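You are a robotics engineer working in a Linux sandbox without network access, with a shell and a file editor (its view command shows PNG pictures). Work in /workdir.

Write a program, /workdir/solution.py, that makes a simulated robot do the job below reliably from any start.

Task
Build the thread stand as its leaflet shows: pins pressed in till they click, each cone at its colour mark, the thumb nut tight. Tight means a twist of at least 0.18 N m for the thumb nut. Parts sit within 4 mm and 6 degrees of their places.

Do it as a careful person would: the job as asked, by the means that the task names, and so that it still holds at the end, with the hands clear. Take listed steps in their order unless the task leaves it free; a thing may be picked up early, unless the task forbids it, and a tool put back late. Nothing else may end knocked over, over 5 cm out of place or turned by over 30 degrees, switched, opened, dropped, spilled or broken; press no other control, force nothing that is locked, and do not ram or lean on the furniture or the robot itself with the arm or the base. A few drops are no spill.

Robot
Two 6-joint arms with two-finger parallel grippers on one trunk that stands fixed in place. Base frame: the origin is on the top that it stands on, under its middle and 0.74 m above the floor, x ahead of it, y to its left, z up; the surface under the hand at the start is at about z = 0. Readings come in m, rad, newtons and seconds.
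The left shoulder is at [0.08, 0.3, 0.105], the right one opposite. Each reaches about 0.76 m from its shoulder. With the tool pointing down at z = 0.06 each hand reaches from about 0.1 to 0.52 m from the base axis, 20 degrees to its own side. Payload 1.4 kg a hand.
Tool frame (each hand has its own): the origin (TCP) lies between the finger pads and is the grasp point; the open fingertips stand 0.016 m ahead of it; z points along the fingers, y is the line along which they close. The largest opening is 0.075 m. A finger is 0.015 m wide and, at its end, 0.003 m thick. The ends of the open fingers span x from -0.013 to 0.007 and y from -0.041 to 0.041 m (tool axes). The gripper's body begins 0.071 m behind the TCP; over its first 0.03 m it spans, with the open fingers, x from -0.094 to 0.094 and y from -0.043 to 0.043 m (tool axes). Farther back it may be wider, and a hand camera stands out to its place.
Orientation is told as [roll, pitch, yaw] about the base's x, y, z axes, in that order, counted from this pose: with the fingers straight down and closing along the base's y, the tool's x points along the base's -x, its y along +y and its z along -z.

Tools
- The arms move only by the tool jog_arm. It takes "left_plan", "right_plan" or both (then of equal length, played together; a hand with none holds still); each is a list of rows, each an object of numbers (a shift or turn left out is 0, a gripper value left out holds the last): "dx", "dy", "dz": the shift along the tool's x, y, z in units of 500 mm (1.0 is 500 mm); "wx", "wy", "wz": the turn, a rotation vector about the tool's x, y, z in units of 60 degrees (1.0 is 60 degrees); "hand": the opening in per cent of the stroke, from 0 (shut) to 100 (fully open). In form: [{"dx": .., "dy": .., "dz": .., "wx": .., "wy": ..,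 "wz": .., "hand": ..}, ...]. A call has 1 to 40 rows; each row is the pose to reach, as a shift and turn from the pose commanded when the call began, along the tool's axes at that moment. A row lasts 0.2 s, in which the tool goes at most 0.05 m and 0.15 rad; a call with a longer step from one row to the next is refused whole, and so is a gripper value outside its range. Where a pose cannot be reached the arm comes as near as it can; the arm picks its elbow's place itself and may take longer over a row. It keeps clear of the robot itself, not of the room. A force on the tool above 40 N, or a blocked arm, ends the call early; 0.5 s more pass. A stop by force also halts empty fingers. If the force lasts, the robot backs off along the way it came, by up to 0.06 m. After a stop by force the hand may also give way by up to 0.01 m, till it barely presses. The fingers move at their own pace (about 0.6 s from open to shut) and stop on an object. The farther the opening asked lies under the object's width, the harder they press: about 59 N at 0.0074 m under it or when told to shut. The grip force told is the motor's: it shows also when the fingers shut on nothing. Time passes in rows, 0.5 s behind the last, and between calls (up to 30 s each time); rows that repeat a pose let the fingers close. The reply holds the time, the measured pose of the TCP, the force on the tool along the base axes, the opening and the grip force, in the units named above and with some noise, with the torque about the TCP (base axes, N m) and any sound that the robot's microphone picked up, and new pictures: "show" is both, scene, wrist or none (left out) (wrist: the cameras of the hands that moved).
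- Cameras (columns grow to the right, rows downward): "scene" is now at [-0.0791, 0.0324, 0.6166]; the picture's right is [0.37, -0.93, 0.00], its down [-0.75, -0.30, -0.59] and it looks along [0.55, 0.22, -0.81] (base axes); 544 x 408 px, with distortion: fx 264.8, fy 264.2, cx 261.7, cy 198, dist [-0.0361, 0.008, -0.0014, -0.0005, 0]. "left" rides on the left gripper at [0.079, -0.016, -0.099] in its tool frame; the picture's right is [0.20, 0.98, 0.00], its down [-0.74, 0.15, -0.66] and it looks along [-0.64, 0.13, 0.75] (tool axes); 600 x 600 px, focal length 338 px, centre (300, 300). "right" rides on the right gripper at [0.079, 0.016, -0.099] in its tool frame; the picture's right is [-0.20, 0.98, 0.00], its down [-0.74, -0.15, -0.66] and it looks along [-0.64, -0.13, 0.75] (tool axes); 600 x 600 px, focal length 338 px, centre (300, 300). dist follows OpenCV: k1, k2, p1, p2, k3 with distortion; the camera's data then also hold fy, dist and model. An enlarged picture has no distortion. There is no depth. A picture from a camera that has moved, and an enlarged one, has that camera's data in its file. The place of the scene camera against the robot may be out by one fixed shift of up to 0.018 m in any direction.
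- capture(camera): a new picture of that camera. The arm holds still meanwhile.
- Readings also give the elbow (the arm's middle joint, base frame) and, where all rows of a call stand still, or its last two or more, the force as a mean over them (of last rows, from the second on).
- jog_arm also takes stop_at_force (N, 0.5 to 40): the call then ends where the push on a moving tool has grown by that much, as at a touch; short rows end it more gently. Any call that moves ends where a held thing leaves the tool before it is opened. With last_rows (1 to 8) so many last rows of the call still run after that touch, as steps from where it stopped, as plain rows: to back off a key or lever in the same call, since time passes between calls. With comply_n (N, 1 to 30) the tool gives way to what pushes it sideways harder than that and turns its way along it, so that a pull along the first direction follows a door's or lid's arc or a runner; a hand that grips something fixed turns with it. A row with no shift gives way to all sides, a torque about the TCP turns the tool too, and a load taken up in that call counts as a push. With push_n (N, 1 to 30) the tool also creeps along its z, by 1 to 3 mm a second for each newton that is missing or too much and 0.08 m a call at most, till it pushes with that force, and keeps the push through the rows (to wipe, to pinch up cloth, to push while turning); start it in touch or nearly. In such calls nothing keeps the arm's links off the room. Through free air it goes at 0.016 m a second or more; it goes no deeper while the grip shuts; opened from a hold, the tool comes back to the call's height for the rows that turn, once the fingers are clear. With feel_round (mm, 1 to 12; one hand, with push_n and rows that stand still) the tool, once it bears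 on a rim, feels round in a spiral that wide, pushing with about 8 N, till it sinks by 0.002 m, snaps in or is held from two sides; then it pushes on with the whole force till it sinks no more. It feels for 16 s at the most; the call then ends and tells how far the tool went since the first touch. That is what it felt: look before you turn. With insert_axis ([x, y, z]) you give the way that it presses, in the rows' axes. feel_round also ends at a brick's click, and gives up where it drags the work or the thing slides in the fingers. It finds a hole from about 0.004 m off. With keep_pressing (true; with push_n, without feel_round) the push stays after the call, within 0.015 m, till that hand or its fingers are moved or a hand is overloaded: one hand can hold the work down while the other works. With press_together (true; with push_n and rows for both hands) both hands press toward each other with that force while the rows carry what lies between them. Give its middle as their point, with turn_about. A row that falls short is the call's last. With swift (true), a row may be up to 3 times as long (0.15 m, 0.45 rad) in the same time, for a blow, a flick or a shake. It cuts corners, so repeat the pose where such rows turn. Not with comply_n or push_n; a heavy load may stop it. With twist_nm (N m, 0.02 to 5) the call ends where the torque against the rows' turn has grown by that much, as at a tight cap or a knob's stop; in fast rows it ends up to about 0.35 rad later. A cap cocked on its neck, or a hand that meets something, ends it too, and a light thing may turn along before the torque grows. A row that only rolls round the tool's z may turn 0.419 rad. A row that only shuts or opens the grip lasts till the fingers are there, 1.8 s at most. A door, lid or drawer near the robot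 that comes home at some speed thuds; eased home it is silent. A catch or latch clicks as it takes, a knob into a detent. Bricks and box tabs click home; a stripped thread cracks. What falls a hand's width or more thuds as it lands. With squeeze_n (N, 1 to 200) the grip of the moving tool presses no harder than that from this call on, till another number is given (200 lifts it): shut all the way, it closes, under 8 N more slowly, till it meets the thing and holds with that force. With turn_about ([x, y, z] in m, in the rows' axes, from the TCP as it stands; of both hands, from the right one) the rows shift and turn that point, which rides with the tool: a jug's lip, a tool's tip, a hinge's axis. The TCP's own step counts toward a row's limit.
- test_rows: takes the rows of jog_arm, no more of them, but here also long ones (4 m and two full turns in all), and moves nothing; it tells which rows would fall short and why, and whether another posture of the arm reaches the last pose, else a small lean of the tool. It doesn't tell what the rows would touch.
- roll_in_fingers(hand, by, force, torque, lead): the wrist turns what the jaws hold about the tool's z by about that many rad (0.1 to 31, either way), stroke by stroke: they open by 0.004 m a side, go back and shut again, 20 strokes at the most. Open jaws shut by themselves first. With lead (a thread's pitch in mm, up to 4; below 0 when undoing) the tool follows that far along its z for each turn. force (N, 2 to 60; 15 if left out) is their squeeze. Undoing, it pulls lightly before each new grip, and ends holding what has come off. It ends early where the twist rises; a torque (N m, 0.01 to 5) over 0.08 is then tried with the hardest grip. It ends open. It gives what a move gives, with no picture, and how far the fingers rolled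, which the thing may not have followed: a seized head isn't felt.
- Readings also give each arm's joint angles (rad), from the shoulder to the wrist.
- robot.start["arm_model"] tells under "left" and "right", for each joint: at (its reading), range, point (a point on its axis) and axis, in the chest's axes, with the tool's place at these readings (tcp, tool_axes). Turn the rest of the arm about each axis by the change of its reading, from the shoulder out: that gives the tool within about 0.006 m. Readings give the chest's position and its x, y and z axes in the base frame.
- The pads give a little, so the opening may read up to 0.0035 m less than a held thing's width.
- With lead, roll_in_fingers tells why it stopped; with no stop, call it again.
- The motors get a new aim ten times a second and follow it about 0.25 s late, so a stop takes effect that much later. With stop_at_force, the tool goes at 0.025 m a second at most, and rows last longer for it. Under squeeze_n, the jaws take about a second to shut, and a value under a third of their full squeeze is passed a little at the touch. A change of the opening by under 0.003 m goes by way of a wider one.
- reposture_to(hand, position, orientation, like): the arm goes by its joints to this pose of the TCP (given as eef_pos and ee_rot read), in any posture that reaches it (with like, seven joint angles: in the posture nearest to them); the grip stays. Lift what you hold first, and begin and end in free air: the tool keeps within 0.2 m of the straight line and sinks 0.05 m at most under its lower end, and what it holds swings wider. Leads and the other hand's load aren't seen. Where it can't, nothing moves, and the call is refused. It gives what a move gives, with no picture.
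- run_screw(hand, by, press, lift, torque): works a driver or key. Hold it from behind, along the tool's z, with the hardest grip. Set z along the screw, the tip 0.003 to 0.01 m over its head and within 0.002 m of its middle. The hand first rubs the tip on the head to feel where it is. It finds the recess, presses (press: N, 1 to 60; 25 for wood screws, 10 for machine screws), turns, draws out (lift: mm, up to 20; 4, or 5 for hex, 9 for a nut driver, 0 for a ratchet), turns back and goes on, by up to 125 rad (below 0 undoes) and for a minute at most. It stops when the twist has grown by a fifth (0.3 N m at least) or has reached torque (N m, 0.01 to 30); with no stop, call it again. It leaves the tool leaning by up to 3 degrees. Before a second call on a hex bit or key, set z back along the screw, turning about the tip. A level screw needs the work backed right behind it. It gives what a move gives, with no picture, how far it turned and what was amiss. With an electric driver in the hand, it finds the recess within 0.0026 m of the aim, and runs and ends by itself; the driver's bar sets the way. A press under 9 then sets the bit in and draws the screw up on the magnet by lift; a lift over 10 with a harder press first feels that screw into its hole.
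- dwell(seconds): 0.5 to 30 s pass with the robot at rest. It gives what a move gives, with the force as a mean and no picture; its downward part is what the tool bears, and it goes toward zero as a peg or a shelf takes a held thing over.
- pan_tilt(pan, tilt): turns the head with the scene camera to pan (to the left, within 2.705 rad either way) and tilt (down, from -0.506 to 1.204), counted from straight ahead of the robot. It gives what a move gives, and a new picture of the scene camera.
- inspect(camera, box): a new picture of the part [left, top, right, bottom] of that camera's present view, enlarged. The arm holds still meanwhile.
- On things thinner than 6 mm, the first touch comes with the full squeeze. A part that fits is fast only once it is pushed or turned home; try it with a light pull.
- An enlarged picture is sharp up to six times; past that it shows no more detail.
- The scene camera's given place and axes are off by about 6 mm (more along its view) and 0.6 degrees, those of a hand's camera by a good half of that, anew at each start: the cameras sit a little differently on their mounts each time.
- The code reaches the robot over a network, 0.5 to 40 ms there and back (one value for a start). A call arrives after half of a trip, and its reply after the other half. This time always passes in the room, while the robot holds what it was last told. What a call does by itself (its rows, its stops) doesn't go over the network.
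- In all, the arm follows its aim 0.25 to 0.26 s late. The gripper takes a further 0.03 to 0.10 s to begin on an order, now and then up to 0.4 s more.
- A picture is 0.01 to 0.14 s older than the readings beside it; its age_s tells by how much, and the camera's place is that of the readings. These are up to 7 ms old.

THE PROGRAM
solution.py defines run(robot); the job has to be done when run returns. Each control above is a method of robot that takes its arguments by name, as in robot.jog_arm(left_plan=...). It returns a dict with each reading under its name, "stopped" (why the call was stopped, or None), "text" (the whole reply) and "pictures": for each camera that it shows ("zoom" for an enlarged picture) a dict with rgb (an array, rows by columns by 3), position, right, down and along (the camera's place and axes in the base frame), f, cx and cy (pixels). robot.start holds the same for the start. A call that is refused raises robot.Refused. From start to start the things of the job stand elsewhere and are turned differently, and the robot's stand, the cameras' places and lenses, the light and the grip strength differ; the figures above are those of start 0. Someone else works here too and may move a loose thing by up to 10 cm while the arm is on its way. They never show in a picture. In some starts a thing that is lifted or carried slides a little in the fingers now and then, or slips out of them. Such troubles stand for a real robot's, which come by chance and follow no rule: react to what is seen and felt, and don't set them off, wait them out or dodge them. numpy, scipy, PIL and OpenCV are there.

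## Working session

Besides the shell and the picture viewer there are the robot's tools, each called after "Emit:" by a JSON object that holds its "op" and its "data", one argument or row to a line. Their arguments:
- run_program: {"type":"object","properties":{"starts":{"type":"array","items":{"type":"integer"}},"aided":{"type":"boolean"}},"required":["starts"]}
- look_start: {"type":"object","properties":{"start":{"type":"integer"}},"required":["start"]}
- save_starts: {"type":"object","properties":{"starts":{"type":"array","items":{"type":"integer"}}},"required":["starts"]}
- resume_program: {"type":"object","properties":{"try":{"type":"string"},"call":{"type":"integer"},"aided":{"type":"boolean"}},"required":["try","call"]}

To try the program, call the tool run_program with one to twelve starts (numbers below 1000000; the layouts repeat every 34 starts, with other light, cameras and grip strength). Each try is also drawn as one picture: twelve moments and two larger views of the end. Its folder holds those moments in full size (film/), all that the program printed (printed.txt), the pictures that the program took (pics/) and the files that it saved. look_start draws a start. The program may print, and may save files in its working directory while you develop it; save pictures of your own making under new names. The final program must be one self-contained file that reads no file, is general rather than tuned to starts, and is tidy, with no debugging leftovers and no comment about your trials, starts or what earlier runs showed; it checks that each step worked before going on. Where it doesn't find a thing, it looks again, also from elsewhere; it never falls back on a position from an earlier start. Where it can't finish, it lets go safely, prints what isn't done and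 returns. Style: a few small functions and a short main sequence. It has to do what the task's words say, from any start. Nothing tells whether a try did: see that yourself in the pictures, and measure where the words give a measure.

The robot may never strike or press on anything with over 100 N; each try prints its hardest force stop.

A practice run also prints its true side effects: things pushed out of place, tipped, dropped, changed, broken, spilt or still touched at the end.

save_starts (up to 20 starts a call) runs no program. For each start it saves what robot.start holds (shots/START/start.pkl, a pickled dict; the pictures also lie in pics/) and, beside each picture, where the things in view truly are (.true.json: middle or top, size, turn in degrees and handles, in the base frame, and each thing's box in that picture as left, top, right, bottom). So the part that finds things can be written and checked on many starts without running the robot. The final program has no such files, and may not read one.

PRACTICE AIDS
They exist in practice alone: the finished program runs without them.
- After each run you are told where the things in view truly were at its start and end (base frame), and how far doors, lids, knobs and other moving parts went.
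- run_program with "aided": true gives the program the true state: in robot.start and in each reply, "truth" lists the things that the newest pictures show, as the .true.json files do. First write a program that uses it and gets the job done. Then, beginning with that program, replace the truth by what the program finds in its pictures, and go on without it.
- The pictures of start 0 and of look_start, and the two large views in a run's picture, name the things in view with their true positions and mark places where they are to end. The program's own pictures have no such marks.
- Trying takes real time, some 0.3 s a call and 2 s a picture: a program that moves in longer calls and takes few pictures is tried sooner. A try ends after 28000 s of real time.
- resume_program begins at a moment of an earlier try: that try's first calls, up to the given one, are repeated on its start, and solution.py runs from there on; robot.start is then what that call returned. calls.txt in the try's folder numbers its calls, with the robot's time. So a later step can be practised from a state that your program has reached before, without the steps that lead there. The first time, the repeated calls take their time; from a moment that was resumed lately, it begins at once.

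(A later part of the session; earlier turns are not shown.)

```bash
cd /workdir; cat src/60_handling.py src/70_fitting.py
```

```text
# ---------------------------------------------------------------- taking parts

def lost(world, part):
    """Strikes a part from those that are known, and gives the failure to raise."""
    if part.parent in SIDE:
        world.add(part, world.where(part), [20] * 6)
    world.lose(part)
    return Failed(f"the {part.name} is not where it was")


def straying(world, part):
    """Covariance of a move that a part may have made unseen: slid in the fingers, or pushed over the table."""
    if part.parent in SIDE:
        return spread([4, 0.4, 4, 1, 7, 1], inv(world.belief.own(part)) @ pose(PAD))
    if world.base in stack(part.parent):
        return None if part.fitted else spread([0, 0, 8, 0, 0, 0])
    level = pose(part.middle, world.where(part)[:3, :3].T)
    return spread([7, 7, 3, 3, 3, 5] if part.kind in GRIPS else [5, 5, 0, 0, 0, 2], level)


def stack(part):
    """A part after those that carry it."""
    return stack(part.parent) + [part] if isinstance(part, Part) else []


def sight(world, camera, part, beside=None, place=None, radius=None):
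    """Measures a part, one beside it and those that carry them in a new picture. Gives the shares of their edges found."""
    view = world.look(camera, world.middle(part) if place is None else place, radius or part.size + 0.035)
    return {each: world.measure(view, each, straying(world, each)) for each in stack(beside) + stack(part)}


def seen(world, hand, part):
    return any((sight(world, camera, part)[part] or 0) >= 0.5 for camera in (hand, "scene"))


def grasp(world, arm, part, grip, gap):
    """Shuts the fingers on a part, which they centre and square, and checks that they hold it."""
    T = inv(arm.tool) @ world.where(part)
    arm.shut(SQUEEZE[part.kind])
    if not -0.0055 < arm.width - grip.width < 0.004:
        arm.withdraw(gap + max(grip.width - arm.width, 0))
        raise Failed(f"the fingers missed the {part.name}")
    turns = spins(part, 360)
    errors = six(T @ turns @ grip.pose)
    anchor = nudge(errors[norm(errors[:, 3:], axis=1).argmin()] * [1, 0, 1, 0, 1, 0]) @ inv(grip.pose)
    world.belief.put(part, anchor, [1.5, 0.6, 1.5, 0.8, 2, 0.8], arm.hand, inv(anchor) @ pose(PAD))
    part.astray = part.fitted = False


def check_hold(world, arm, part):
    if arm.width < 0.003:
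        raise lost(world, part)


def reach_for(world, arm, part, tool, opening):
    """Brings the open fingers round a part by sight. Tells False if the part is not where the reach was planned for."""
    held = inv(world.where(part)) @ tool
    arm.travel(arm.motors(backed(tool)), opening)
    for _ in range(3):
        if not seen(world, arm.hand, part):
            raise Failed(f"the {part.name} can't be seen") if part.parent in SIDE else lost(world, part)
        goal = world.where(part) @ held
        move = six(inv(tool) @ goal)
        if part.parent not in SIDE and (norm(move[:3]) > 0.008 or norm(move[3:]) > 8 * DEG):
            return False
        arm.approach(backed(goal, 0.038), backed(goal, 0.02), 0.1)
        if seen(world, arm.hand, part) and norm(arm.miss(backed(world.where(part) @ held, 0.02))) < 0.008:
            arm.slide(world.where(part) @ held, 0.08, learn=False)
            if norm(arm.miss(world.where(part) @ held)) < 0.0035:
                return True
        arm.slide(backed(goal))
    raise Failed(f"the fingers don't get round the {part.name}")


def lift_of(world, part):
    """How far a part must rise to be free, as it may sit on a pin or the mast, or in the socket."""
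    low = world.where(part)[:3, 3]
    tops = [point(world.where(spike), 2 * spike.middle) for spike in world.all("pin") + world.all("mast") if spike.fitted]
    tops.append(point(world.where(world.base), SOCKET_TOP * UP))
    return max([LIFT] + [top[2] - low[2] + 0.02 for top in tops if norm((top - low)[:2]) < 0.015])


def ways_to_take(world, part, hand):
    """For each grip: the cost of taking a part with it, the tool's pose, and the gap that the open fingers leave."""
    if part.parent in SIDE:
        return np.array([0 if part.parent == hand else np.inf]), None, None
    ways = [ways_to_hold(world, part, hand, world.where(part), gap, lift_of(world, part)) for gap in (TAKING_GAP, NARROW_GAP)]
    narrow = ways[1][0] + 2 < ways[0][0]
    return (np.where(narrow, ways[1][0] + 2, ways[0][0]), np.where(narrow[:, None, None], ways[1][1], ways[0][1]),
            np.where(narrow, NARROW_GAP, TAKING_GAP))


def take(world, hand, part, later_costs):
    """Picks a part up with the grip that costs least, now and later."""
    arm = use(world, hand)
    for _ in range(4):
        if part.parent == hand:
            return
        costs, tools, gaps = ways_to_take(world, part, hand)
        best = (costs + later_costs).argmin()
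        grip, rise = GRIPS[part.kind][best], lift_of(world, part)
        if not np.isfinite((costs + later_costs)[best]):
            break
        if reach_for(world, arm, part, tools[best], grip.width + gaps[best]):
            grasp(world, arm, part, grip, gaps[best])
            arm.slide(shifted(arm.tool, rise * UP), 0.15, learn=False)
            check_hold(world, arm, part)
            sight(world, hand, part)
            return
    raise Failed(f"found no way to take the {part.name}")


# ---------------------------------------------------------------- changing the grip: by the table, or from hand to hand

def resting_places(world, part, hand, wanted):
    """Free places for a part, from which a hand can take it with a wanted grip, each with the cost of that."""
    spots = np.random.default_rng(0).permutation(np.mgrid[0.1:0.39:0.02, -0.6:0.61:0.02, 0:1].reshape(3, -1).T)
    spots[:, 2] = ground(world, spots)
    level = (ground(world, spots[:, None] + (part.size + 0.012) * ring(12)) == spots[:, 2:]).all(1)
    room = distance(spots + 0.005 * UP, world.solids(part, *world.all("rack"), *world.all("board")))
    far = norm((spots[:, None] - [shoulder(hand), shoulder(OTHER[hand])])[..., :2], axis=-1)
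    merit = np.minimum(room, 0.11) - 0.3 * abs(far - 0.36).mean(1) - 9 * (~level | (room < part.size + 0.02) | (far[:, 0] > 0.58))
    picked = []
    while len(picked) < 8 and merit.max() > -1:
        picked.append(spots[merit.argmax()])
        merit[norm(spots - picked[-1], axis=1) < 0.09] = -9
    flat = [T for T in stances(part) if tilt(T) < 0.1 or abs(tilt(T) - 1.65) < 0.15]
    for poses in ([shifted(flat[0], spot) for spot in picked], [shifted(T, spot) for T in flat[1::len(flat) // 7 + 1] for spot in picked[:4]]):
        yield [(retaking_cost(world, part, T, wanted), T) for T in poses]


def retaking_cost(world, part, T, wanted):
    return min((ways_to_hold(world, part, hand, T, TAKING_GAP, LIFT, anew=True)[0] + wanted[hand]).min()
               if np.isfinite(wanted[hand]).any() else np.inf for hand in SIDE)


def ways_to_put(world, part, hand, places):
    """For each grip: the least cost of putting a part at one of some places, and the tool's pose."""
    costs, tools = zip(*(ways_to_hold(world, part, hand, T, LEAVING_GAP, LIFT) for _, T in places))
    costs = np.array(costs) + [[cost] for cost, _ in places]
    return costs.min(0), np.array(tools)[costs.argmin(0), np.arange(costs.shape[1])]


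def put_down(world, arm, part, places):
    costs, tools = ways_to_put(world, part, arm.hand, places)
    if not np.isfinite(costs[0]):
        raise Failed(f"found no place for the {part.name}")
    place = tools[0] @ world.belief.own(part)
    arm.travel(arm.motors(shifted(tools[0], LIFT * UP)))
    check_hold(world, arm, part)
    sight(world, arm.hand, part)
    sight(world, "scene", part)
    tool = place @ inv(world.belief.own(part))
    arm.approach(shifted(tool, 0.03 * UP), shifted(tool, 0.014 * UP), 0.1)
    arm.slide(shifted(tool, -0.003 * UP), 0.06, learn=False)
    check_hold(world, arm, part)
    world.add(part, place, [4, 4, 1, 1, 1, 5])
    arm.withdraw(LEAVING_GAP)
    if not seen(world, arm.hand, part):
        raise lost(world, part)


def by_table(world, part, hand, wanted):
    """Puts a part where it can be taken with a wanted grip. Tells False if there is no such way."""
    for places in resting_places(world, part, hand, wanted):
        places = [place for place in places if np.isfinite(place[0])]
        costs = ways_to_put(world, part, hand, places)[0] if places else np.inf
        if np.isfinite(costs + ways_to_take(world, part, hand)[0]).any():
            take(world, hand, part, costs)
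            put_down(world, world.arms[hand], part, places)
            return True
    return False


def meetings(world, part, hand, wanted):
    """For each grip of the giving hand, the ways to hand a part over: cost, its pose, the taker's grip and tool."""
    random, other = np.random.default_rng(0), OTHER[hand]
    poses = nudge(random.normal([0.26, 0, 0.26, 0, 0, 0], [0.05, 0.07, 0.05, 0.9, 0.9, 0], (3000, 6)))
    poses = poses @ spin(random.uniform(-np.pi, np.pi, 3000)) @ pose(-part.middle)
    points = carry(poses, part.balls[:, :3])
    poses = poses[np.minimum(distance(points, world.solids(part)), points[..., 2]).min(1) > 0.06]

    def costs_of(side, held):
        return posture_costs(inverse(side, np.array([poses @ held, backed(poses @ held)])), 0.2)

    def balls_of(side, held, width):
        balls = hand_balls(side, width)
        return carry(held, balls[:, :3]), balls[:, 3]

    takers = [(GRIPS[part.kind][k], held, wanted[k] + costs_of(other, held) + 0.4 * tilt(poses) ** 2)
              for k in np.argsort(wanted)[:10] if np.isfinite(wanted[k]) for held in spins(part, 8) @ GRIPS[part.kind][k].pose]
    for grip in choices(world, part, hand):
        giving, giver, ways = costs_of(hand, grip.pose), balls_of(hand, grip.pose, grip.width + LEAVING_GAP / 2), []
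        for taking, held, costs in takers:
            gap = min(ball_gaps(*giver, *balls_of(other, held, taking.width + more)) for more in (0, TAKING_GAP))
            ways += [(giving[m] + costs[m] + 0.012 / gap, poses[m], taking, held) for m in np.argsort(giving + costs)[:3]
                     if gap > 0.005 and np.isfinite(giving[m] + costs[m])]
        yield sorted(ways, key=lambda way: way[0])


def by_hand(world, part, hand, wanted):
    """Passes a part to the other hand, which takes it with a wanted grip. Tells False if there is no such way."""
    giver, taker = world.arms[hand], world.arms[OTHER[hand]]
    costs = np.array([ways[0][0] if ways else np.inf for ways in meetings(world, part, hand, wanted[taker.hand])])
    if not np.isfinite(costs + ways_to_take(world, part, hand)[0]).any():
        return False
    take(world, hand, part, costs)
    for _, T, grip, held in next(meetings(world, part, hand, wanted[taker.hand])):
        q = {hand: giver.motors(T @ inv(world.belief.own(part))), taker.hand: taker.motors(T @ held)}
        (ours, our_radii), (theirs, their_radii) = (world.balls(side, q[side]) for side in q)
        apart = min(ball_gaps(ours[:LINKS], LINK_RADII, theirs, their_radii), ball_gaps(theirs[:LINKS], LINK_RADII, ours, our_radii))
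        if min(apart, *(clearance(world, side, q[side][None], world.solids(side, part))[0] for side in q)) > 0.025:
            giver.travel(q[hand])
            check_hold(world, giver, part)
            sight(world, hand, part)
            reach_for(world, taker, part, world.where(part) @ held, grip.width + TAKING_GAP)
            grasp(world, taker, part, grip, TAKING_GAP)
            giver.withdraw(LEAVING_GAP)
            check_hold(world, taker, part)
            sight(world, taker.hand, part)
            return True
    raise Failed(f"found no place to hand the {part.name} over")


# ---------------------------------------------------------------- fitting parts

# The leaflet's steps: what carries each part, and the heights (mm) on that at which the part first meets it,
# is surely on its way, is let go, and comes to rest.
STEPS = {"pin": ("base", 18, 15.5, 7, 7), "dish": ("pin", 96, 90.5, 12, 12), "holder": ("pin", 96, 90.5, 26, 16),
         "cone": ("pin", 96, 90.5, 16, 16), "mast": ("base", 35, 29.5, 7, 7), "bar": ("mast", 225, 209, 205, 205),
         "nut": ("mast", 225, 222, 218, 218)}
HOVER, PITCH, NUT_TRAVEL, TIGHT = 0.028, 0.001, 0.005, 0.25


class Seat:
    """The place of one part on the stand."""

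    def __init__(self, world, kind, support, x=0.0, colour=None):
        self.world, self.support, self.name = world, support, Part(kind, colour).name
        heights = np.array(STEPS[kind][1:]) * MM
        self.local = pose((x, 0, heights[-1]))
        self.depth, self.started_at, self.let_go_at = heights[:-1] - heights[-1]

    def at(self, height=0.0):
        return self.world.where(self.support) @ self.local @ pose(height * UP)

    def offset(self, part):
        return (inv(self.at()) @ self.world.where(part))[:3, 3]

    def holds(self, part):
        T = inv(self.at()) @ self.world.where(part)
        turned = abs(wrap(heading(T[:3, 0]), np.pi)) if part.kind in SPINS else 0
        return norm(point(T, part.middle) - part.middle) < 0.004 and max(tilt(T), turned) < 5 * DEG

    @property
    def filled(self):
        return any(part.fitted and part.name == self.name and norm(self.offset(part)) < 0.02 for part in self.world.parts)

    def ways(self, part, hand, anew=False):
        """For each grip: the cost of fitting a part with it, and the tool's pose when it lets go."""
        return ways_to_hold(self.world, part, hand, self.at(self.let_go_at), LEAVING_GAP, self.depth - self.let_go_at + 0.02,
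                            self.at(self.depth)[:3, 3], anew)


class Fitting:
    """Takes a held part to its seat."""

    def __init__(self, world, part, seat):
        self.world, self.part, self.seat, self.arm = world, part, seat, use(world, part.parent)
        costs, tools = seat.ways(part, self.arm.hand)
        if not np.isfinite(costs[0]):
            raise Failed(f"the {part.name} can't be fitted as it is held")
        self.turned = pose(R=(inv(seat.at()) @ tools[0] @ world.belief.own(part))[:3, :3])
        self.aside, self.cameras = np.zeros(3), [self.arm.hand, "scene"]

    def tool_at(self, height):
        return shifted(self.seat.at(height), self.aside) @ self.turned @ inv(self.world.belief.own(self.part))

    @property
    def height(self):
        return self.seat.offset(self.part)[2]

    def look(self):
        """Measures the part and its seat together."""
        check_hold(self.world, self.arm, self.part)
        place = self.seat.at(self.seat.depth)[:3, 3]
        shares = [sight(self.world, camera, self.part, self.seat.support, place, 0.075) for camera in self.cameras]
        on_base = [each[self.world.base] for each in shares if each[self.world.base] is not None]
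        if len(on_base) > 1 and max(on_base) < 0.4:
            raise lost(self.world, self.world.base)
        if max(each[self.part] or 0 for each in shares) < 0.45:
            self.part.astray = True
            raise Failed(f"the {self.part.name} has shifted in the fingers")

    def push(self, force):
        self.arm.push(self.tool_at(self.height - 0.001), -force * UP, self.world.belief.own(self.part)[:3, 3])

    def hover(self):
        heights = self.seat.depth + np.linspace(HOVER, 0.016, 5)
        q = self.world.belief.motors(self.arm.hand, np.array([self.tool_at(height) for height in heights]))
        self.arm.travel(self.arm.motors(self.tool_at(heights[np.minimum(leeway(q), 0.04).argmax()])))
        self.look()

    def call_helper(self):
        """Lets the free hand's camera look on."""
        helper, place = OTHER[self.arm.hand], self.seat.at(self.seat.depth + 0.008)[:3, 3]
        if helper not in self.cameras and watch(self.world, helper, place, self.part):
            self.cameras.append(helper)
            self.look()

    def aim(self):
        """Lines the part up just over its seat, then comes down the same way, and deeper."""
        arm, depth = self.arm, self.seat.depth
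        for _ in range(3):
            arm.approach(self.tool_at(depth + 0.019), self.tool_at(depth + 0.008))
            self.look()
            miss = arm.miss(self.tool_at(depth + 0.008), self.world.belief.own(self.part)[:3, 3])
            if norm(miss * [1, 1, 0.5]) < 0.0025:
                break
        arm.approach(self.tool_at(depth + 0.014), self.tool_at(self.seat.started_at - 0.0035), learn=False)

    def enter(self):
        """Gets the part started on its seat; after a miss it tries a little to one side or another."""
        for misses, aside in enumerate(np.vstack([np.zeros((3, 3)), 0.0012 * ring(4), 0.0024 * ring(6)])):
            if misses == (0 if self.part.kind == "mast" else 2):
                self.call_helper()
            self.aside = aside
            self.aim()
            if self.height > self.seat.started_at - 0.0015:
                self.push(3)
            self.look()
            if self.height < self.seat.started_at and norm(self.seat.offset(self.part)[:2]) < 0.006:
                self.aside = np.zeros(3)
                return
            self.arm.slide(shifted(self.arm.tool, (self.seat.depth + 0.018 - self.height) * UP), 0.1, learn=False)
            self.world.belief.fade(self.part, 1, 0.1 * straying(self.world, self.part))
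        raise Failed(f"the {self.part.name} doesn't go on")

    def lower(self):
        """Takes the part down as far as it goes, and a pin on till it clicks."""
        self.arm.heard = ""
        self.arm.slide(self.tool_at(self.seat.let_go_at - 0.001), 0.12, learn=False)
        for force in {"pin": (7, 12, 16, 20), "mast": (4, 8, 12)}.get(self.part.kind, (2, 4)):
            if "snap" in self.arm.heard if self.part.kind == "pin" else self.height < self.seat.let_go_at + 0.002:
                return
            self.push(force)
        if self.part.kind == "pin" and "snap" not in self.arm.heard:
            raise Failed("the pin doesn't click")

    def let_go(self):
        """Leaves the part, and checks that it sits in its place."""
        world, part, seat = self.world, self.part, self.seat
        world.add(part, seat.local @ self.turned, [1, 1, 3, 1.5, 1.5, 2], seat.support)
        self.arm.withdraw(LEAVING_GAP)
        if not seen(world, self.arm.hand, part):
            raise lost(world, part)
        if not seat.holds(part):
            raise Failed(f"the {part.name} doesn't sit in its place")
        part.fitted = True


def fit(world, part, seat):
    fitting = Fitting(world, part, seat)
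    fitting.hover()
    fitting.enter()
    fitting.lower()
    fitting.let_go()


# ---------------------------------------------------------------- tightening the nut

def ways_to_turn(world, nut, hand):
    """For each grip on the nut: the angle of the longest clockwise stroke, and the tool's pose where it begins."""
    turned, solids = world.where(nut) @ pose(-0.003 * UP) @ spins(nut, 36)[::-1], world.solids(hand, nut)
    for grip in GRIPS["nut"]:
        costs = hold_costs(world, nut, hand, turned @ grip.pose, grip, TAKING_GAP, 0.01, solids)
        counts = np.isfinite(np.cumsum([np.roll(costs, -k)[:19] for k in range(36)], axis=1)).sum(1)
        yield (counts.max() - 1) * 10 * DEG, shifted(turned[counts.argmax()] @ grip.pose, 0.005 * UP), hand


def swing(arm, mast, held, first, last, speed, **options):
    """Takes the tool, whose pose in the mast's frame is held, round the mast. Tells whether it was stopped."""
    tools = arm.world.where(mast) @ spin(np.linspace(first, last, 12)) @ held
    try:
        arm.follow((arm.world.belief.motors(arm.hand, tools), speed), learn=False, **options)
    except Stopped:
        return True
    return False


def tighten(world, nut):
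    """Runs the nut down stroke by stroke with a light grip, till a slow stroke with a firm one finds it tight."""
    sweep, tool, hand = max((way for hand in SIDE for way in ways_to_turn(world, nut, hand)), key=lambda way: way[0])
    if sweep < 20 * DEG:
        raise Failed("no hand can turn the nut")
    arm, mast, width = use(world, hand), nut.parent, GRIPS["nut"][0].width
    grip, stops = inv(world.where(nut)) @ tool, 0
    reach_for(world, arm, nut, tool, width + TAKING_GAP)
    for stroke in range(int(10 * 2 * np.pi / sweep)):
        held = nut.anchor @ grip
        arm.shut(25 if stops else 12)
        if abs(arm.width - width) > 0.005:
            raise Failed("the fingers missed the nut")
        stopped = swing(arm, mast, held, 0, -sweep, 0.15 if stops else 0.7, force=-2 * UP * (stroke < 4), twist_nm=TIGHT)
        angle = six(arm.tool @ inv(world.where(mast) @ held))[5]
        stops = stopped * (stops + 1)
        print(stroke, angle / DEG, stops, (inv(world.where(mast)) @ arm.tool @ inv(grip))[:3, 3] / MM, nut.anchor[2, 3])
        if stops > 1 and angle > -20 * DEG:
            return arm.withdraw(LEAVING_GAP)
        nut.anchor[2, 3] = max(nut.anchor[2, 3] + PITCH * angle / (2 * np.pi), 0.213)
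        arm.open(width + 0.02)
        swing(arm, mast, nut.anchor @ grip, angle, 0, 0.9)
    raise Failed("the nut doesn't get tight")
```

```bash
cd /workdir; cat src/55_finding.py src/80_main.py
```

```text
# ---------------------------------------------------------------- finding things

# Hue (degrees) and its leeway, the range of saturation, and the range of brightness against the table's.
PAINT = {"yellow": (48, 12, 0.62, 1, 0.3, 9), "green": (130, 35, 0.4, 1, 0.12, 9), "red": (356, 13, 0.55, 1, 0.2, 9),
         "blue": (225, 20, 0.45, 1, 0.2, 9), "holder": (0, 180, 0, 0.6, 0, 0.45), "bar": (0, 180, 0, 0.6, 0, 0.5),
         "dish": (0, 180, 0, 0.3, 0.7, 9), "nut": (36, 12, 0.68, 1, 0.2, 9), "wood": (31, 14, 0.3, 0.75, 0.4, 9),
         "base": (225, 50, 0.08, 0.45, 0.35, 0.95), "table": (0, 180, 0, 0.22, 0.5, 9),
         "pin": (0, 180, 0, 1, 0, 9), "mast": (0, 180, 0, 1, 0, 9)}
CELL = 0.004
GRID = np.moveaxis(np.mgrid[0.02:0.62:CELL, -0.95:0.95:CELL, 0:1][..., 0], 0, -1)


def painted(hsv, paint):
    hue, leeway_, low, high, dim, bright = PAINT[paint]
    return ((abs(wrap(hsv[..., 0] - hue, 360)) <= leeway_) & (hsv[..., 1] >= low) & (hsv[..., 1] <= high)
            & (hsv[..., 2] >= dim) & (hsv[..., 2] <= bright))


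def top_view(world, views, height, *but):
    """The colours of the work area as seen from above, right for things at this height; NaN where it is hidden."""
    points = GRID.reshape(-1, 3) + height * UP
    hsv, off_centre = np.full(points.shape, np.nan), np.full(len(points), np.inf)
    for view in views:
        pixels = view.pixels(carry(inv(world.belief.camera(view)), points))
        off = norm(pixels - view.centre, axis=1)
        better = world.in_sight(view, *but)(points) & (off < off_centre)
        hsv[better], off_centre[better] = view.colours(pixels[better]), off[better]
    return hsv.reshape(GRID.shape)


def best_stamp(layers, yaws):
    """The level pose at which oblongs (mask, weight, x, y, half x, half y; mm) cover most of their masks."""
    offsets = np.moveaxis(np.mgrid[-55:56, -55:56], 0, -1) * CELL / MM
    best = (-np.inf, None)
    for yaw in yaws:
        local, score = offsets @ turn(2, yaw)[:2, :2], 0
        for mask, weight, *oblong in layers:
            stamp = (abs(local - oblong[:2]) <= oblong[2:]).all(-1).astype("f4")
            score += weight * cv2.filter2D(mask.astype("f4"), -1, stamp / stamp.sum(), borderType=cv2.BORDER_CONSTANT)
        if score.max() > best[0]:
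            best = (score.max(), pose(GRID.reshape(-1, 3)[score.argmax()], turn(2, yaw)))
    return best[1]


def find_slab(world, views, part):
    """Finds the base or one of the two wooden boards."""
    hsv = top_view(world, views, 0.016, part)
    wood = painted(hsv, "wood") & (ground(world, GRID) == 0)
    if part.kind == "base":
        marks = np.any([painted(hsv, colour) for colour in THREAD], axis=0) & ~wood
        layers = [(marks, 0.25, x / MM, MARK_Y / MM, 18, 8) for x in HOLES]
        layers += [(painted(hsv, "base"), 1, 0, 8, 160, 40), (marks, -1, 0, 8, 160, 40)]
        T = best_stamp(layers, np.arange(0, 360, 4) * DEG)
    elif part.kind == "rack":
        T = best_stamp([(wood, 1, 0, 0, 145, 125), (painted(hsv, "bar"), 0.4, 0, 102, 140, 9)], np.arange(-6, 7, 2) * DEG)
    else:
        T = best_stamp([(wood, 1, 0, 0, 130, 125), (painted(hsv, "table"), -1, 0, 0, 130, 125)], np.arange(-6, 7, 2) * DEG)
    return confirm(world, views, world.add(part, T, [9, 9, 0.05, 0.02, 0.02, 2]), 0.55)


def confirm(world, views, part, least_share):
    """Keeps a newly entered part only if a view shows it there."""
    if max([world.measure(view, part, least_share=least_share) or 0 for view in views]) >= least_share:
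        return True
    world.lose(part)
    return False


def stances(part):
    """The poses in which a part may rest on a level plane, with its middle over the origin."""
    lying = {"cone": 94, "holder": 100, "pin": 91.5, "mast": 90, "nut": 90}
    yaws = turn(2, np.arange(0, 360, 18 if part.size < 0.07 else 6) * DEG)
    turns = list(yaws[:30]) if part.kind == "bar" else [] if part.kind in ("pin", "mast") else [np.eye(3)]
    if part.kind in lying:
        turns += list(yaws @ turn(0, lying[part.kind] * DEG))
    if part.kind in ("dish", "holder", "nut"):
        turns += [DOWN] + list(yaws[::2] @ turn(0, (20 if part.kind == "dish" else 30) * DEG))
    poses = pose(R=np.array(turns)) @ pose(-part.middle)
    return shifted(poses, -np.outer((carry(poses, part.balls[:, :3])[..., 2] - part.balls[:, 3]).min(1), UP))


def ground(world, places):
    """The height of the table, a board or the base under places."""
    heights = np.zeros(places.shape[:-1])
    for kind, top in (("board", BOARD_TOP), ("rack", RACK_TOP), ("base", BASE_TOP)):
        for slab in world.all(kind):
            heights[distance(places * [1, 1, 0] + 0.002 * UP, placed(slab.solids, world.where(slab))) < 0] = top
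    return heights


def may_show(view, part, pixels, scale):
    """Which pixels have a part's colour, and edges around them; scale is in pixels a metre."""
    def around(mask, size):
        return view.at(cv2.blur(mask.astype("f4"), (int(size * scale) + 1,) * 2), pixels)

    coloured, edges = painted(view.hsv, part.colour or part.kind), np.hypot(*np.gradient(view.tones(1)[..., 1])) > 0.025
    if part.kind in ("dish", "pin", "mast"):
        return (around(coloured, 0.03) > 0.7) & (around(edges, 0.02) > 0.04) & (around(edges, 0.05) > 0.06)
    return (around(coloured, 0.015) > 0.6) & (around(coloured, 0.1) < 0.7)


def guesses(world, view, part, near):
    """Poses at which a view may show a part, each with a score."""
    camera, in_sight, resting = world.belief.camera(view), world.in_sight(view), stances(part)
    places = GRID.reshape(-1, 3).copy()
    places = places if near is None else places[norm(places[:, :2] - near[:2], axis=1) < 0.8 * part.size]
    places[:, 2] = ground(world, places) + point(resting[0], part.middle)[2]
    places = places[in_sight(places)]
    local = carry(inv(camera), places)
    likely = may_show(view, part, view.pixels(local), view.f / np.median(np.r_[local[:, 2], 0.5]))
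    places, found = places[likely], []
    patches = np.unique((places[:, :2] // 0.06) @ [100, 1], return_inverse=True)[1]
    for patch in (places[patches == k] for k in np.unique(patches)):
        reach, rays, tried = 0.0022 * view.f / norm(patch[0] - camera[:3, 3]), patch - camera[:3, 3], []
        for stance in resting:
            rise = point(stance, part.middle)[2]
            middles = patch + rays * (rise - point(resting[0], part.middle)[2]) / rays[:, 2:]
            middles += rays * (ground(world, middles) + rise - middles[:, 2])[:, None] / rays[:, 2:]
            poses = shifted(stance, middles - rise * UP)
            T = inv(camera) @ poses[len(poses) // 2]
            rows = part.edges(inv(T)[:3, 3])
            rows = rows[::len(rows) // 60 + 1]
            scores = edge_scores(view, rows, traced(view, T, rows)[1], inv(camera) @ poses, reach)
            tried.append((scores.max(), poses[scores.argmax()]))
        found.append(sorted(tried, key=lambda each: -each[0])[:3] + tried[:1])
    return found


def judged(world, view, part, T):
    """Fits a part that is guessed at T to a view. Gives how well edges and colour then match, and the fitted pose."""
    camera, in_sight = world.belief.camera(view), world.in_sight(view)

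    def edges_at(seen):
        rows = part.edges(inv(seen)[:3, 3])
        return rows[in_sight(carry(camera @ seen, rows[:, :3]))]

    fit = fit_edges(view, edges_at, inv(camera) @ T, spread(resting_doubt(T), pose(part.middle, T[:3, :3].T)))
    if fit is None:
        return 0, T
    eye = inv(fit.pose)[:3, 3]
    if part.kind == "dish" and abs(unit(eye)[2]) < 0.45:
        return 0, T
    match = fit.share * min(1, len(edges_at(fit.pose)) / len(part.edges(eye)) / 2 + 0.55)
    outline = KINDS[part.kind][0](eye, part.colour)[0]
    outline = outline[in_sight(carry(camera @ fit.pose, outline[:, :3]))]
    if part.kind in ("cone", "holder", "nut", "bar") and len(outline):
        pixels, normals = traced(view, fit.pose, outline)
        inside, outside = (painted(view.colours(pixels + side * normals * view.f / fit.pose[2, 3]), part.colour or part.kind)
                           for side in (0.003, -0.003))
        match *= min(1, 0.2 + inside.mean()) * (1 - 0.5 * outside.mean())
    return match, camera @ fit.pose


def resting_doubt(T):
    return [5, 5, 1, 1.5, 1.5, 5] if abs(T[2, 2]) > 0.99 else [6, 6, 6, 7, 7, 8]


def matches(world, views, part, count, near=None):
    """The best places of a part in some views: how well each matches, the pose there, and the view."""
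    found, fitted = [(each[0][0], view, each) for view in views for each in guesses(world, view, part, near)], []
    for _, view, each in sorted(found, key=lambda entry: -entry[0])[:count]:
        place = point(each[0][1], part.middle)
        if near is not None or not any(match > 0.9 and norm(point(T, part.middle) - place) < 0.02 for match, T, _ in fitted):
            fits = [judged(world, view, part, T) for _, T in each]
            fitted.append(max(((match + 0.2 * (tilt(T) < 0.1), T, view) for match, T in fits), key=lambda fit: fit[0]))
    return sorted(fitted, key=lambda entry: -entry[0])


def find_loose(world, views, parts):
    """Finds some parts that look alike, as far as the views show them, and takes a close look at each."""
    model, parts, checked = parts[0], list(parts), []
    for match, T, view in matches(world, views, model, 6 + 5 * len(parts)):
        place = point(T, model.middle)
        if parts and match > 0.5 and distance(place, world.solids()) > 0.002 and all(norm(place - at) > 0.015 for at in checked):
            checked.append(place)
            close = world.look(view.name, place, model.size + 0.05)
            for match, T, _ in matches(world, [close], model, 3, place)[:1]:
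                doubt = np.multiply(resting_doubt(T), [3, 3, 1, 1, 1, 1])
                if match > 0.66 and confirm(world, [close], world.add(parts[-1], T, doubt), 0.6):
                    parts.pop()


def find_racked(world, views, parts):
    """Finds the pins, the mast and the bar in the places that the fittings board has for them."""
    for rack in world.all("rack"):
        places = [("pin", pose(place)) for place in RACK_PINS]
        for kind, T in places + [("mast", pose(RACK_MAST, turn(2, np.pi / 2))), ("bar", pose(RACK_BAR))]:
            part = next((part for part in parts if part.kind == kind and part not in world.parts), None)
            there = world.where(rack) @ T
            if part and all(norm((world.where(other) - there)[:3, 3]) > 0.02 for other in world.all(kind)):
                doubt = [4, 3, 0.3, 0.3, 0.1, 1.5] if kind == "bar" else [0.3, 0.3, 0.3, 0.7, 0.7, 1]
                confirm(world, views, world.add(part, T, doubt, rack), 0.45)


def missing(world):
    return [part for part in world.kit if part not in world.parts]


def find(world, views):
    """Finds the parts that are not known, as far as the views show them."""
    for part in missing(world):
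        if part.kind not in GRIPS:
            find_slab(world, views, part)
    find_racked(world, views, missing(world))
    for name in dict.fromkeys(part.name for part in missing(world) if part.kind in GRIPS):
        find_loose(world, views, [part for part in missing(world) if part.name == name])


def lookouts(world, hand):
    """Free postures in which a hand's camera looks down at the table, each with the camera's pose."""
    q = np.array([posture + [swing * SIDE[hand], 0, 0, 0, 0, roll] for posture in (TUCKED, RAISED)
                  for swing in np.arange(-1.6, 1.7, 0.4) for roll in (-1.8, -0.9, 0, 0.9, 1.8)])
    q = q[clearance(world, hand, q, world.solids(hand)) > 0.03]
    return [] if world.arms[hand].load else zip(q, world.belief.tool(hand, q) @ world.mounts[hand])


def shown(world, hand, camera, spots, solids):
    """Which spots the camera of a hand would show clear of its own fingers."""
    picture = world.view(hand, world.pictures[hand])
    shares = picture.pixels(carry(inv(camera), spots)) / picture.size
    good = ((shares > 0.08) & (shares < [0.92, 0.45])).all(1)
    good[good] = ~hidden(camera[:3, 3], spots[good], solids, 0.004)
    return good


def watch(world, hand, place, *but):
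    """Brings the camera of a free hand to where it sees a place from another side than the head. Tells if it can."""
    busy, solids, posts = world.balls(OTHER[hand], world.joints[OTHER[hand]]), world.solids(*but), []
    for q, camera in lookouts(world, hand):
        ray, heads = camera[:3, 3] - place, world.camera("scene")[:3, 3] - place
        if (shown(world, hand, camera, place[None], solids)[0] and sight_gap(place + ray, place[None], *busy)[0] > 0.005
                and ball_gaps(*world.balls(hand, q), *busy) > 0.07):
            posts.append((norm(ray) + 0.5 * (unit(ray) @ unit(heads)) ** 2, q))
    if posts:
        world.arms[hand].travel(min(posts, key=lambda post: post[0])[1])
    return bool(posts)


def take_bearings(world, hand):
    """A whole view of a hand's camera, in which the fingers and the slabs tell how the arm's readings are off."""
    view = world.look(hand)
    if world.widths[hand] > 0.07:
        world.measure_fingers(view)
    for slab in world.all("base") + world.all("rack") + world.all("board"):
        world.measure(view, slab)
    return view


def overview(world):
    """Looks for the missing parts with the head's camera."""
    park(world)
    views = [world.look("scene", np.array([x, y, 0.03]), 0.2) for y in (0.66, 0.33, 0, -0.33, -0.66) for x in (0.18, 0.45)]
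    find(world, views)
    return views


def search(world):
    """Looks for the missing parts with the head's camera, then with the hands' at what has been seen least."""
    views = overview(world) if missing(world) else []
    if not missing(world):
        return
    spots, solids = GRID[::5, ::5].reshape(-1, 3) + 0.025 * UP, world.solids()
    spots = spots[(norm(abs(spots) - shoulder("left"), axis=1) < 0.62) & (distance(spots, solids) > 0.005)]
    around = (spots[:, None] + 0.02 * ring(4)).reshape(-1, 3)
    unseen = np.where(np.any([world.in_sight(view)(around).reshape(-1, 4).all(1) for view in views], axis=0), 0.03, 1)
    unseen *= np.exp(-((spots[:, 1] - np.mean([0] + [world.middle(part)[1] for part in world.parts])) / 0.55) ** 2)
    posts = [(hand, q, shown(world, hand, camera, spots, solids)) for hand in SIDE for q, camera in lookouts(world, hand)]
    for _ in range(10):
        if missing(world) and posts:
            hand, q, good = posts.pop(np.argmax([unseen @ good for _, _, good in posts]))
            with suppress(Failed):
                use(world, hand).travel(q)
                find(world, [take_bearings(world, hand)])
                unseen[good] *= 0.03


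# ---------------------------------------------------------------- the job

ANY_GRIP = {hand: np.zeros(1) for hand in SIDE}


def get_ready(world):
    """Parks the arms, finds everything, and lets both hands take their bearings."""
    for hand, arm in world.arms.items():
        world.measure_fingers(world.view(hand, world.pictures[hand]))
        arm.relax()
        raised = pose(arm.tool[:3, 3] + 0.05 * UP, turn(1, -0.2) @ arm.tool[:3, :3])
        arm.follow(([world.belief.motors(hand, raised), TUCKED, PARKED[hand]], 0.8), learn=False)
    overview(world)
    for slab in (world.all("base") + world.all("rack") + world.all("board"))[:1]:
        for hand, side in SIDE.items():
            use(world, hand).travel(TUCKED + [heading(world.middle(slab) - shoulder(hand)) - 0.4 * side, 0, 0, 0, 0, 0])
            take_bearings(world, hand)
    search(world)
    if world.base not in world.parts:
        raise Failed("the base is nowhere to be seen")


def read_marks(world):
    """The colour of the mark beside each of the base's holes."""
    park(world)
    view = world.look("scene", world.middle(world.base), 0.18)
    world.measure(view, world.base, straying(world, world.base))
    T = inv(world.belief.camera(view)) @ world.where(world.base)
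    patch = np.mgrid[-0.016:0.017:0.004, -0.007:0.008:0.002, 0:1].reshape(3, -1).T
    shares = [[painted(view.colours(view.pixels(carry(T, patch + (x, MARK_Y, BASE_TOP)))), colour).mean() for colour in THREAD]
              for x in HOLES]
    holes, colours = linear_sum_assignment(shares, maximize=True)
    if np.sort(np.array(shares)[holes, colours])[1] < 0.2:
        raise Failed("the colour marks can't be read")
    return [list(THREAD)[k] for k in colours]


def seats_for(world, kind):
    """The seats of a step, those first that lie farthest from the arm that is nearest to its parts."""
    supports = [part for part in world.all(STEPS[kind][0]) if part.fitted or part is world.base]
    supports.sort(key=lambda support: world.belief.own(support)[0, 3])
    colours = read_marks(world) if kind == "cone" else [None] * len(supports)
    seats = [Seat(world, kind, support, x, colour) for support, colour in zip(supports, colours)
             for x in (HOLES if kind == "pin" else [0])]
    hand = "left" if sum(world.middle(part)[1] for part in world.all(kind)) > 0 else "right"
    return sorted(seats, key=lambda seat: -norm(seat.at()[:3, 3] - shoulder(hand)))


def change_grip(world, taking, wanted):
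    """Brings one of some parts a step nearer to a wanted grip; taking has the costs for each part and hand."""
    for part, hand in sorted(taking, key=lambda key: taking[key].min()):
        means = (by_hand, by_table) if part.kind in ("pin", "mast", "bar") and wanted is not ANY_GRIP else (by_table, by_hand)
        if np.isfinite(taking[part, hand]).any() and any(way(world, part, hand, wanted) for way in means):
            return
    raise Failed(f"found no way to bring the {part.name}")


def advance(world, seat):
    """Does the next thing toward filling a seat: clears the base, changes the grip on a part, or fits one."""
    loose = [part for part in world.parts if part.kind in GRIPS and not part.fitted]
    first = [part for part in loose if part.parent in SIDE] or [part for part in loose if ground(world, world.middle(part)) == BASE_TOP]
    parts = first[:1] or [part for part in loose if part.name == seat.name]
    if not parts:
        raise Failed(f"no {seat.name} is to be seen")
    taking = {(part, hand): ways_to_take(world, part, hand)[0] for part in parts for hand in SIDE}
    if parts[0].name != seat.name or parts[0].astray:
        return change_grip(world, taking, ANY_GRIP)
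    fitting = {hand: seat.ways(parts[0], hand)[0] for hand in SIDE}
    part, hand = min(taking, key=lambda key: (taking[key] + fitting[key[1]]).min())
    if not np.isfinite(taking[part, hand] + fitting[hand]).any():
        return change_grip(world, taking, {hand: seat.ways(part, hand, anew=True)[0] for hand in SIDE})
    take(world, hand, part, fitting[hand])
    fit(world, part, seat)


def get_clear(world):
    """Frees the hands from what they were at: a held part rises, and empty fingers open and draw back."""
    for arm in world.arms.values():
        with suppress(Failed):
            if arm.load:
                check_hold(world, arm, arm.load)
                if lift_of(world, arm.load) > LIFT or world.where(arm.load)[2, 3] < LIFT:
                    arm.slide(shifted(arm.tool, lift_of(world, arm.load) * UP), 0.12, learn=False)
        with suppress(Failed):
            if not arm.load and clearance(world, arm.hand, arm.q[None], world.solids(arm.hand))[0] < 0.008:
                arm.withdraw(LEAVING_GAP)


def do_step(world, kind):
    seats, troubles = seats_for(world, kind), 0
    for _ in range(8 + 4 * len(seats)):
        try:
            if troubles:
                search(world)
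            advance(world, seats[0])
            troubles = 0
        except Failed as trouble:
            print(f"Trouble with the {seats[0].name}: {trouble}.")
            get_clear(world)
            troubles += 1
            if troubles % 3 == 0:
                seats.append(seats.pop(0))
        seats = [seat for seat in seats if not seat.filled]
        if not seats:
            return
    raise Failed(f"the {seats[0].name} could not be fitted")


def stand_back(world):
    """Puts down what the hands still hold, and parks them."""
    for arm in world.arms.values():
        with suppress(Failed):
            if arm.load:
                by_table(world, arm.load, arm.hand, ANY_GRIP)
    with suppress(Failed):
        park(world)


def run(robot):
    world = World(robot)
    try:
        get_ready(world)
        for kind in STEPS:
            do_step(world, kind)
        for nut in world.all("nut"):
            if nut.fitted:
                tighten(world, nut)
    except Failed as trouble:
        print(f"Giving up: {trouble}.")
    stand_back(world)
    undone = [part.name for kind in STEPS for part in world.kit if part.kind == kind and not part.fitted]
    print("Not fitted: " + ", ".join(undone) + "." if undone else "The thread stand is built.")
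```

```bash
cd /workdir; cat dev/trace.py dev/top.py dev/strip.py; cat sm.sh lg.sh ed.py mk.sh
```

```text
# ---- development tracing (not part of the final program)
import pickle,time,os,traceback
np.set_printoptions(precision=1,suppress=True,linewidth=250)
LOG=open('log.txt','w');MD=np.repeat([MM,DEG],3);os.makedirs('ov',exist_ok=True)
FITS=open('fits.pkl','wb')
ST=dict(clock=0,n=0,truth={},reply=None)
def log(*a): print('%6.1f'%ST['clock'],*a,file=LOG,flush=True)
_note=World.note
def note(s,r):
    ST['clock']=r['clock'];ST['reply']=r
    for k in r:
        if not k.startswith(('left_','right_')) and 'allow a turn' not in k and k not in('clock','text','pictures','truth','chest position','chest axes','head pan, tilt','arm_model') and r[k]: log('  !',k,r[k])
    return _note(s,r)
World.note=note
def overlay(W,v,p,c,rows=None):
    if not hasattr(v,'ov'): v.ov=(255*(np.arange(256)/255)**.75).astype('u1')[v.rgb]
    P=W.belief.where(p,v.joints);T=inv(W.belief.camera(v))@P;rows=p.edges(inv(T)[:3,3]);rows=rows[W.in_sight(v,p)(carry(P,rows[:,:3]))]
    for u in v.pixels(carry(T,rows[:,:3])): cv2.circle(v.ov,(int((u[0]-.5)*16),int((u[1]-.5)*16)),10,c,-1,cv2.LINE_AA,4)
    cv2.imwrite('ov/%03d.jpg'%v.id,v.ov[...,::-1],[1,92]);return len(rows)
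_measure=World.measure
def measure(s,v,p,*a,**k):
    rel=lambda:inv(s.belief.camera(v))@s.belief.where(p,v.joints)@pose(p.middle)
    T0=rel();sh=_measure(s,v,p,*a,**k)
    if sh is not None or not ST.get('quiet'):
        n=overlay(s,v,p,(0,255,0) if (sh or 0)>=.5 else (255,0,0));log(f'  see#{v.id} {v.name} {p.name} share {sh or 0:.2f} of {n} d',six(inv(T0)@rel())/MD)
    if sh and sh>.4: pickle.dump((v.id,v.name,v.f,v.centre,p.kind,p.colour,rel()@pose(-p.middle),sh),FITS);FITS.flush()
    return sh
World.measure=measure
def traced_call(owner,name):
    f=owner[name] if isinstance(owner,dict) else getattr(owner,name)
    def g(*a,**k):
        log(name,*[x.name if isinstance(x,Part) else x.hand if isinstance(x,Arm) else x for x in a if isinstance(x,(Part,Arm,str))])
        try: return f(*a,**k)
        except Failed as e: log(' FAIL in',name,e);raise
    if isinstance(owner,dict): owner[name]=g
    else: setattr(owner,name,g)
_slide=Arm.slide
def slide(s,T,*a,**k):
    m=s.miss(T);_slide(s,T,*a,**k);log('  slide',m/MM,'miss',s.miss(T)/MM,'lead',(s.command-s.q)*1e3,'F',np.array(ST['reply'][s.hand+'_ft_force']),'w %.1f'%(s.width*1e3))
Arm.slide=slide
_push=Arm.push
def push(s,T,F,*a,**k):
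    _push(s,T,F,*a,**k);r=ST['reply'];w=np.r_[r[s.hand+'_ft_force'],r[s.hand+'_ft_torque']]
    log('  push',F,'miss',s.miss(T)/MM,'lead',(s.command-s.q)*1e3,'F',w[:3],'tau*10',jacobian(s.hand,s.q).T@w*10)
Arm.push=push
_shut=Arm.shut
def shut(s,f): _shut(s,f);log('  shut w %.1f'%(s.width*1e3),ST['reply'][s.hand+'_finger_force'])
Arm.shut=shut
traced_call(Arm,'travel')
for n in 'take reach_for grasp fit by_hand by_table put_down find get_ready read_marks advance get_clear tighten search do_step'.split():
    if n in globals(): traced_call(globals(),n)
_vi=View.__init__
def vi(s,name,picture,*a,**k): _vi(s,name,picture,*a,**k);s.picture=picture
View.__init__=vi

for n in 'hover aim enter lower let_go'.split(): traced_call(Fitting,n)
_app=Arm.approach
def approach(s,st,T,*a,**k):
    _app(s,st,T,*a,**k);log('  approach miss',s.miss(T)/MM,'lead',(s.command-s.q)*1e3)
Arm.approach=approach
_look=Fitting.look
def look(s,*c): _look(s,*c);log('  offset',s.seat.offset(s.part)/MM,'rot',six(inv(s.seat.at()@s.turned)@s.world.where(s.part))[3:]/DEG,true_of(s.world,s.part))
Fitting.look=look
_fpush=Fitting.push
def fpush(s,f): _fpush(s,f);log('  height %.1f'%(s.height/MM))
Fitting.push=fpush
TN={'dish':'cone dish','holder':'cone holder','pin':'spool pin','mast':'steel mast','bar':'thread guide bar','nut':'thumb nut','base':'thread stand base'}
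def true_of(W,p):
    c=[t for t in ST['truth'] if (p.colour or '') in t['name'] and p.kind in t['name'].split()[-1]]
    if not c: return ''
    m=point(W.where(p),{'pin':(0,0,.048),'dish':(0,0,.0065),'holder':(0,0,.02),'cone':(0,0,.055),'mast':(0,0,.1125),'bar':(0,0,.004),'nut':(0,0,.0075),'base':(0,-.008,.0175)}[p.kind])
    t=min(c,key=lambda t:norm(m-t['centre']));return 'TRUE %s tilt %s yaw %s est-true %s'%(np.array(t['centre'])/MM,t.get('tilt'),t.get('yaw'),(m-t['centre'])/MM)
class Spy:
    def __init__(s,r): s.r=r;s.start=r.start;s.Refused=r.Refused;s.n=0
    def __getattr__(s,k):
        def f(**a):
            r=getattr(s.r,k)(**a);s.n+=1;ST['clock']=r.get('clock',ST['clock'])
            if r.get('truth'): ST['truth']=[t for t in (r['truth'] if isinstance(r['truth'],list) else r['truth'].get('things',[])) if 'centre' in t]
            return r
        return f
_lg=Fitting.let_go
def let_go(s):
    try: _lg(s)
    finally:
        if s.part in s.world.parts: log('  SEATED',s.part.name,s.seat.offset(s.part)/MM,true_of(s.world,s.part))
Fitting.let_go=let_go
_confirm=confirm
def confirm(W,v,p,l):
    r=_confirm(W,v,p,l)
    if r and p.kind in TN or r and p.colour: log('  FOUND',p.name,W.middle(p)/MM,'tilt %.0f'%(tilt(W.where(p))/DEG),true_of(W,p))
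    return r
_print=print
def print(*a,**k):
    if 'file' not in k: log('PRINT',*a)
    if 'file' in k or isinstance(a[0],str): _print(*a,**k)
_run=run
def run(robot):
    try: _run(Spy(robot))
    except RuntimeError as e: _print(e)
    except Exception: _print(traceback.format_exc()[-1200:])
    _print('clock %.0f'%ST['clock'])
_gc=get_clear
def get_clear(W):
    ST['troubles']=ST.get('troubles',0)+1
    if ST['troubles']>ST.get('most',4): raise RuntimeError('enough')
    _gc(W)
_wl=World.look
def wlook(W,*a,**k):
    v=_wl(W,*a,**k);ST['n']+=1;v.id=ST['n'];B=W.belief;ix=lambda p:W.kit.index(p) if isinstance(p,Part) else p
    cv2.imwrite('ov/%03d_raw.jpg'%v.id,v.rgb[...,::-1],[1,97,cv2.IMWRITE_JPEG_SAMPLING_FACTOR,cv2.IMWRITE_JPEG_SAMPLING_FACTOR_444]);bare=lambda P:{k:(x if k!='rgb' else x.shape) for k,x in P.items()}
    L=np.linalg.cholesky(B.P+1e-13*np.eye(len(B.P)))
    pickle.dump(dict(name=v.name,pic=bare(v.picture),pics={k:bare(x) for k,x in W.pictures.items()},joints=W.joints,widths=W.widths,mounts=W.mounts,x=B.x,L=L[np.tril_indices(len(L))].astype('f4'),slots={ix(k):x for k,x in B.slots.items()},last=B.last_seen_from,
        parts=[ix(p) for p in W.parts],kit=[(ix(p.parent),p.anchor,p.astray,p.fitted) for p in W.kit]),open('ov/%03d.pkl'%v.id,'wb'))
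    return v
World.look=wlook

_ds=do_step
def do_step(W,k):
    if (k in('mast','bar','nut'))==(W.middle(W.base)[1]>.22): _ds(W,k)
_sw=swing
def swing(arm,*a,**k):
    r=_sw(arm,*a,**k);R=ST['reply']
    if k: log('  swing',[(t['name'][-4:],t['yaw'],t['tilt']) for t in ST['truth'] if t['name'][-4:] in(' bar','mast','base',' nut')],np.array(R[arm.hand+'_ft_force']),'tz',R[arm.hand+'_ft_torque'][2],'w %.1f'%(arm.width/MM),R[arm.hand+'_finger_force'])
    return r

_ti=tighten
def tighten(W,n):
    global TIGHT
    _ti(W,n);log('TIGHTENED');seen(W,'left',n);sh=Arm.shut;Arm.shut=lambda s,f:sh(s,200)
    sw=globals()['swing'];globals()['swing']=lambda arm,m,h,a,b,sp,**k:sw(arm,m,h,a,b,.12 if k else sp,**k)
    for TIGHT in (.25,.4,.6,.9):
        log('TRY',TIGHT)
        _ti(W,n)
        if 'crack' in W.arms['left'].heard+W.arms['right'].heard: break
_jog=Arm.jog
def jog(s,*a,**k):
    r=_jog(s,*a,**k)
    if 'crack' in s.heard: log(r['text']);raise RuntimeError('cracked')
    return r
Arm.jog=jog
#!/bin/bash
# short summary of a run
for r in "$@"; do echo "== $r"; awk '/ aim$/{n++} /SEATED/{sub(/TRUE.*tilt/,"t"); sub(/est-true.*/,""); sub(/SEATED/,"S"); print $0, "x" n; n=0} /PRINT [A-Z]| ! heard [^s]| ! stopped stopped|put_down|by_hand| ! .*reach|TIGHT/{print}' runs/$r/log.txt | sed 's/  */ /g; s/PRINT Trouble with the//; s/; the commanded.*//' | cut -c1-130; done
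#!/bin/bash
# lg.sh RUN T0 T1 [grep -v pattern]
awk -v a=$2 -v b=$3 '$1>=a && $1<=b' runs/$1/log.txt | grep -v "${4:-@@@}" | grep -v " travel\| advance\|share 0.00 of [0-9] " | sed 's/lead \[[^]]*\]//; s/tau.*//; s/  */ /g; s/\[ /[/g; s/ \]/]/g' | cut -c1-150
import glob
def rep(n,a,b):
    p=glob.glob(f'/workdir/src/{n}_*.py')[0] if isinstance(n,int) else n;s=open(p).read()
    assert s.count(a)==1,(s.count(a),a);open(p,'w').write(s.replace(a,b))
def cut(n,a,z,b):
    "replace from a up to (not including) z; z=None: to the end"
    p=glob.glob(f'/workdir/src/{n}_*.py')[0] if isinstance(n,int) else n;s=open(p).read()
    assert s.count(a)==1,(s.count(a),a);i=s.index(a);j=len(s) if z is None else s.index(z,i+1);open(p,'w').write(s[:i]+b+s[j:])
#!/bin/bash
cd /workdir; cat src/[0-9][0-9]_*.py "$@" > solution.py; python3 -c "import ast;ast.parse(open('solution.py').read())"; wc -l solution.py
```

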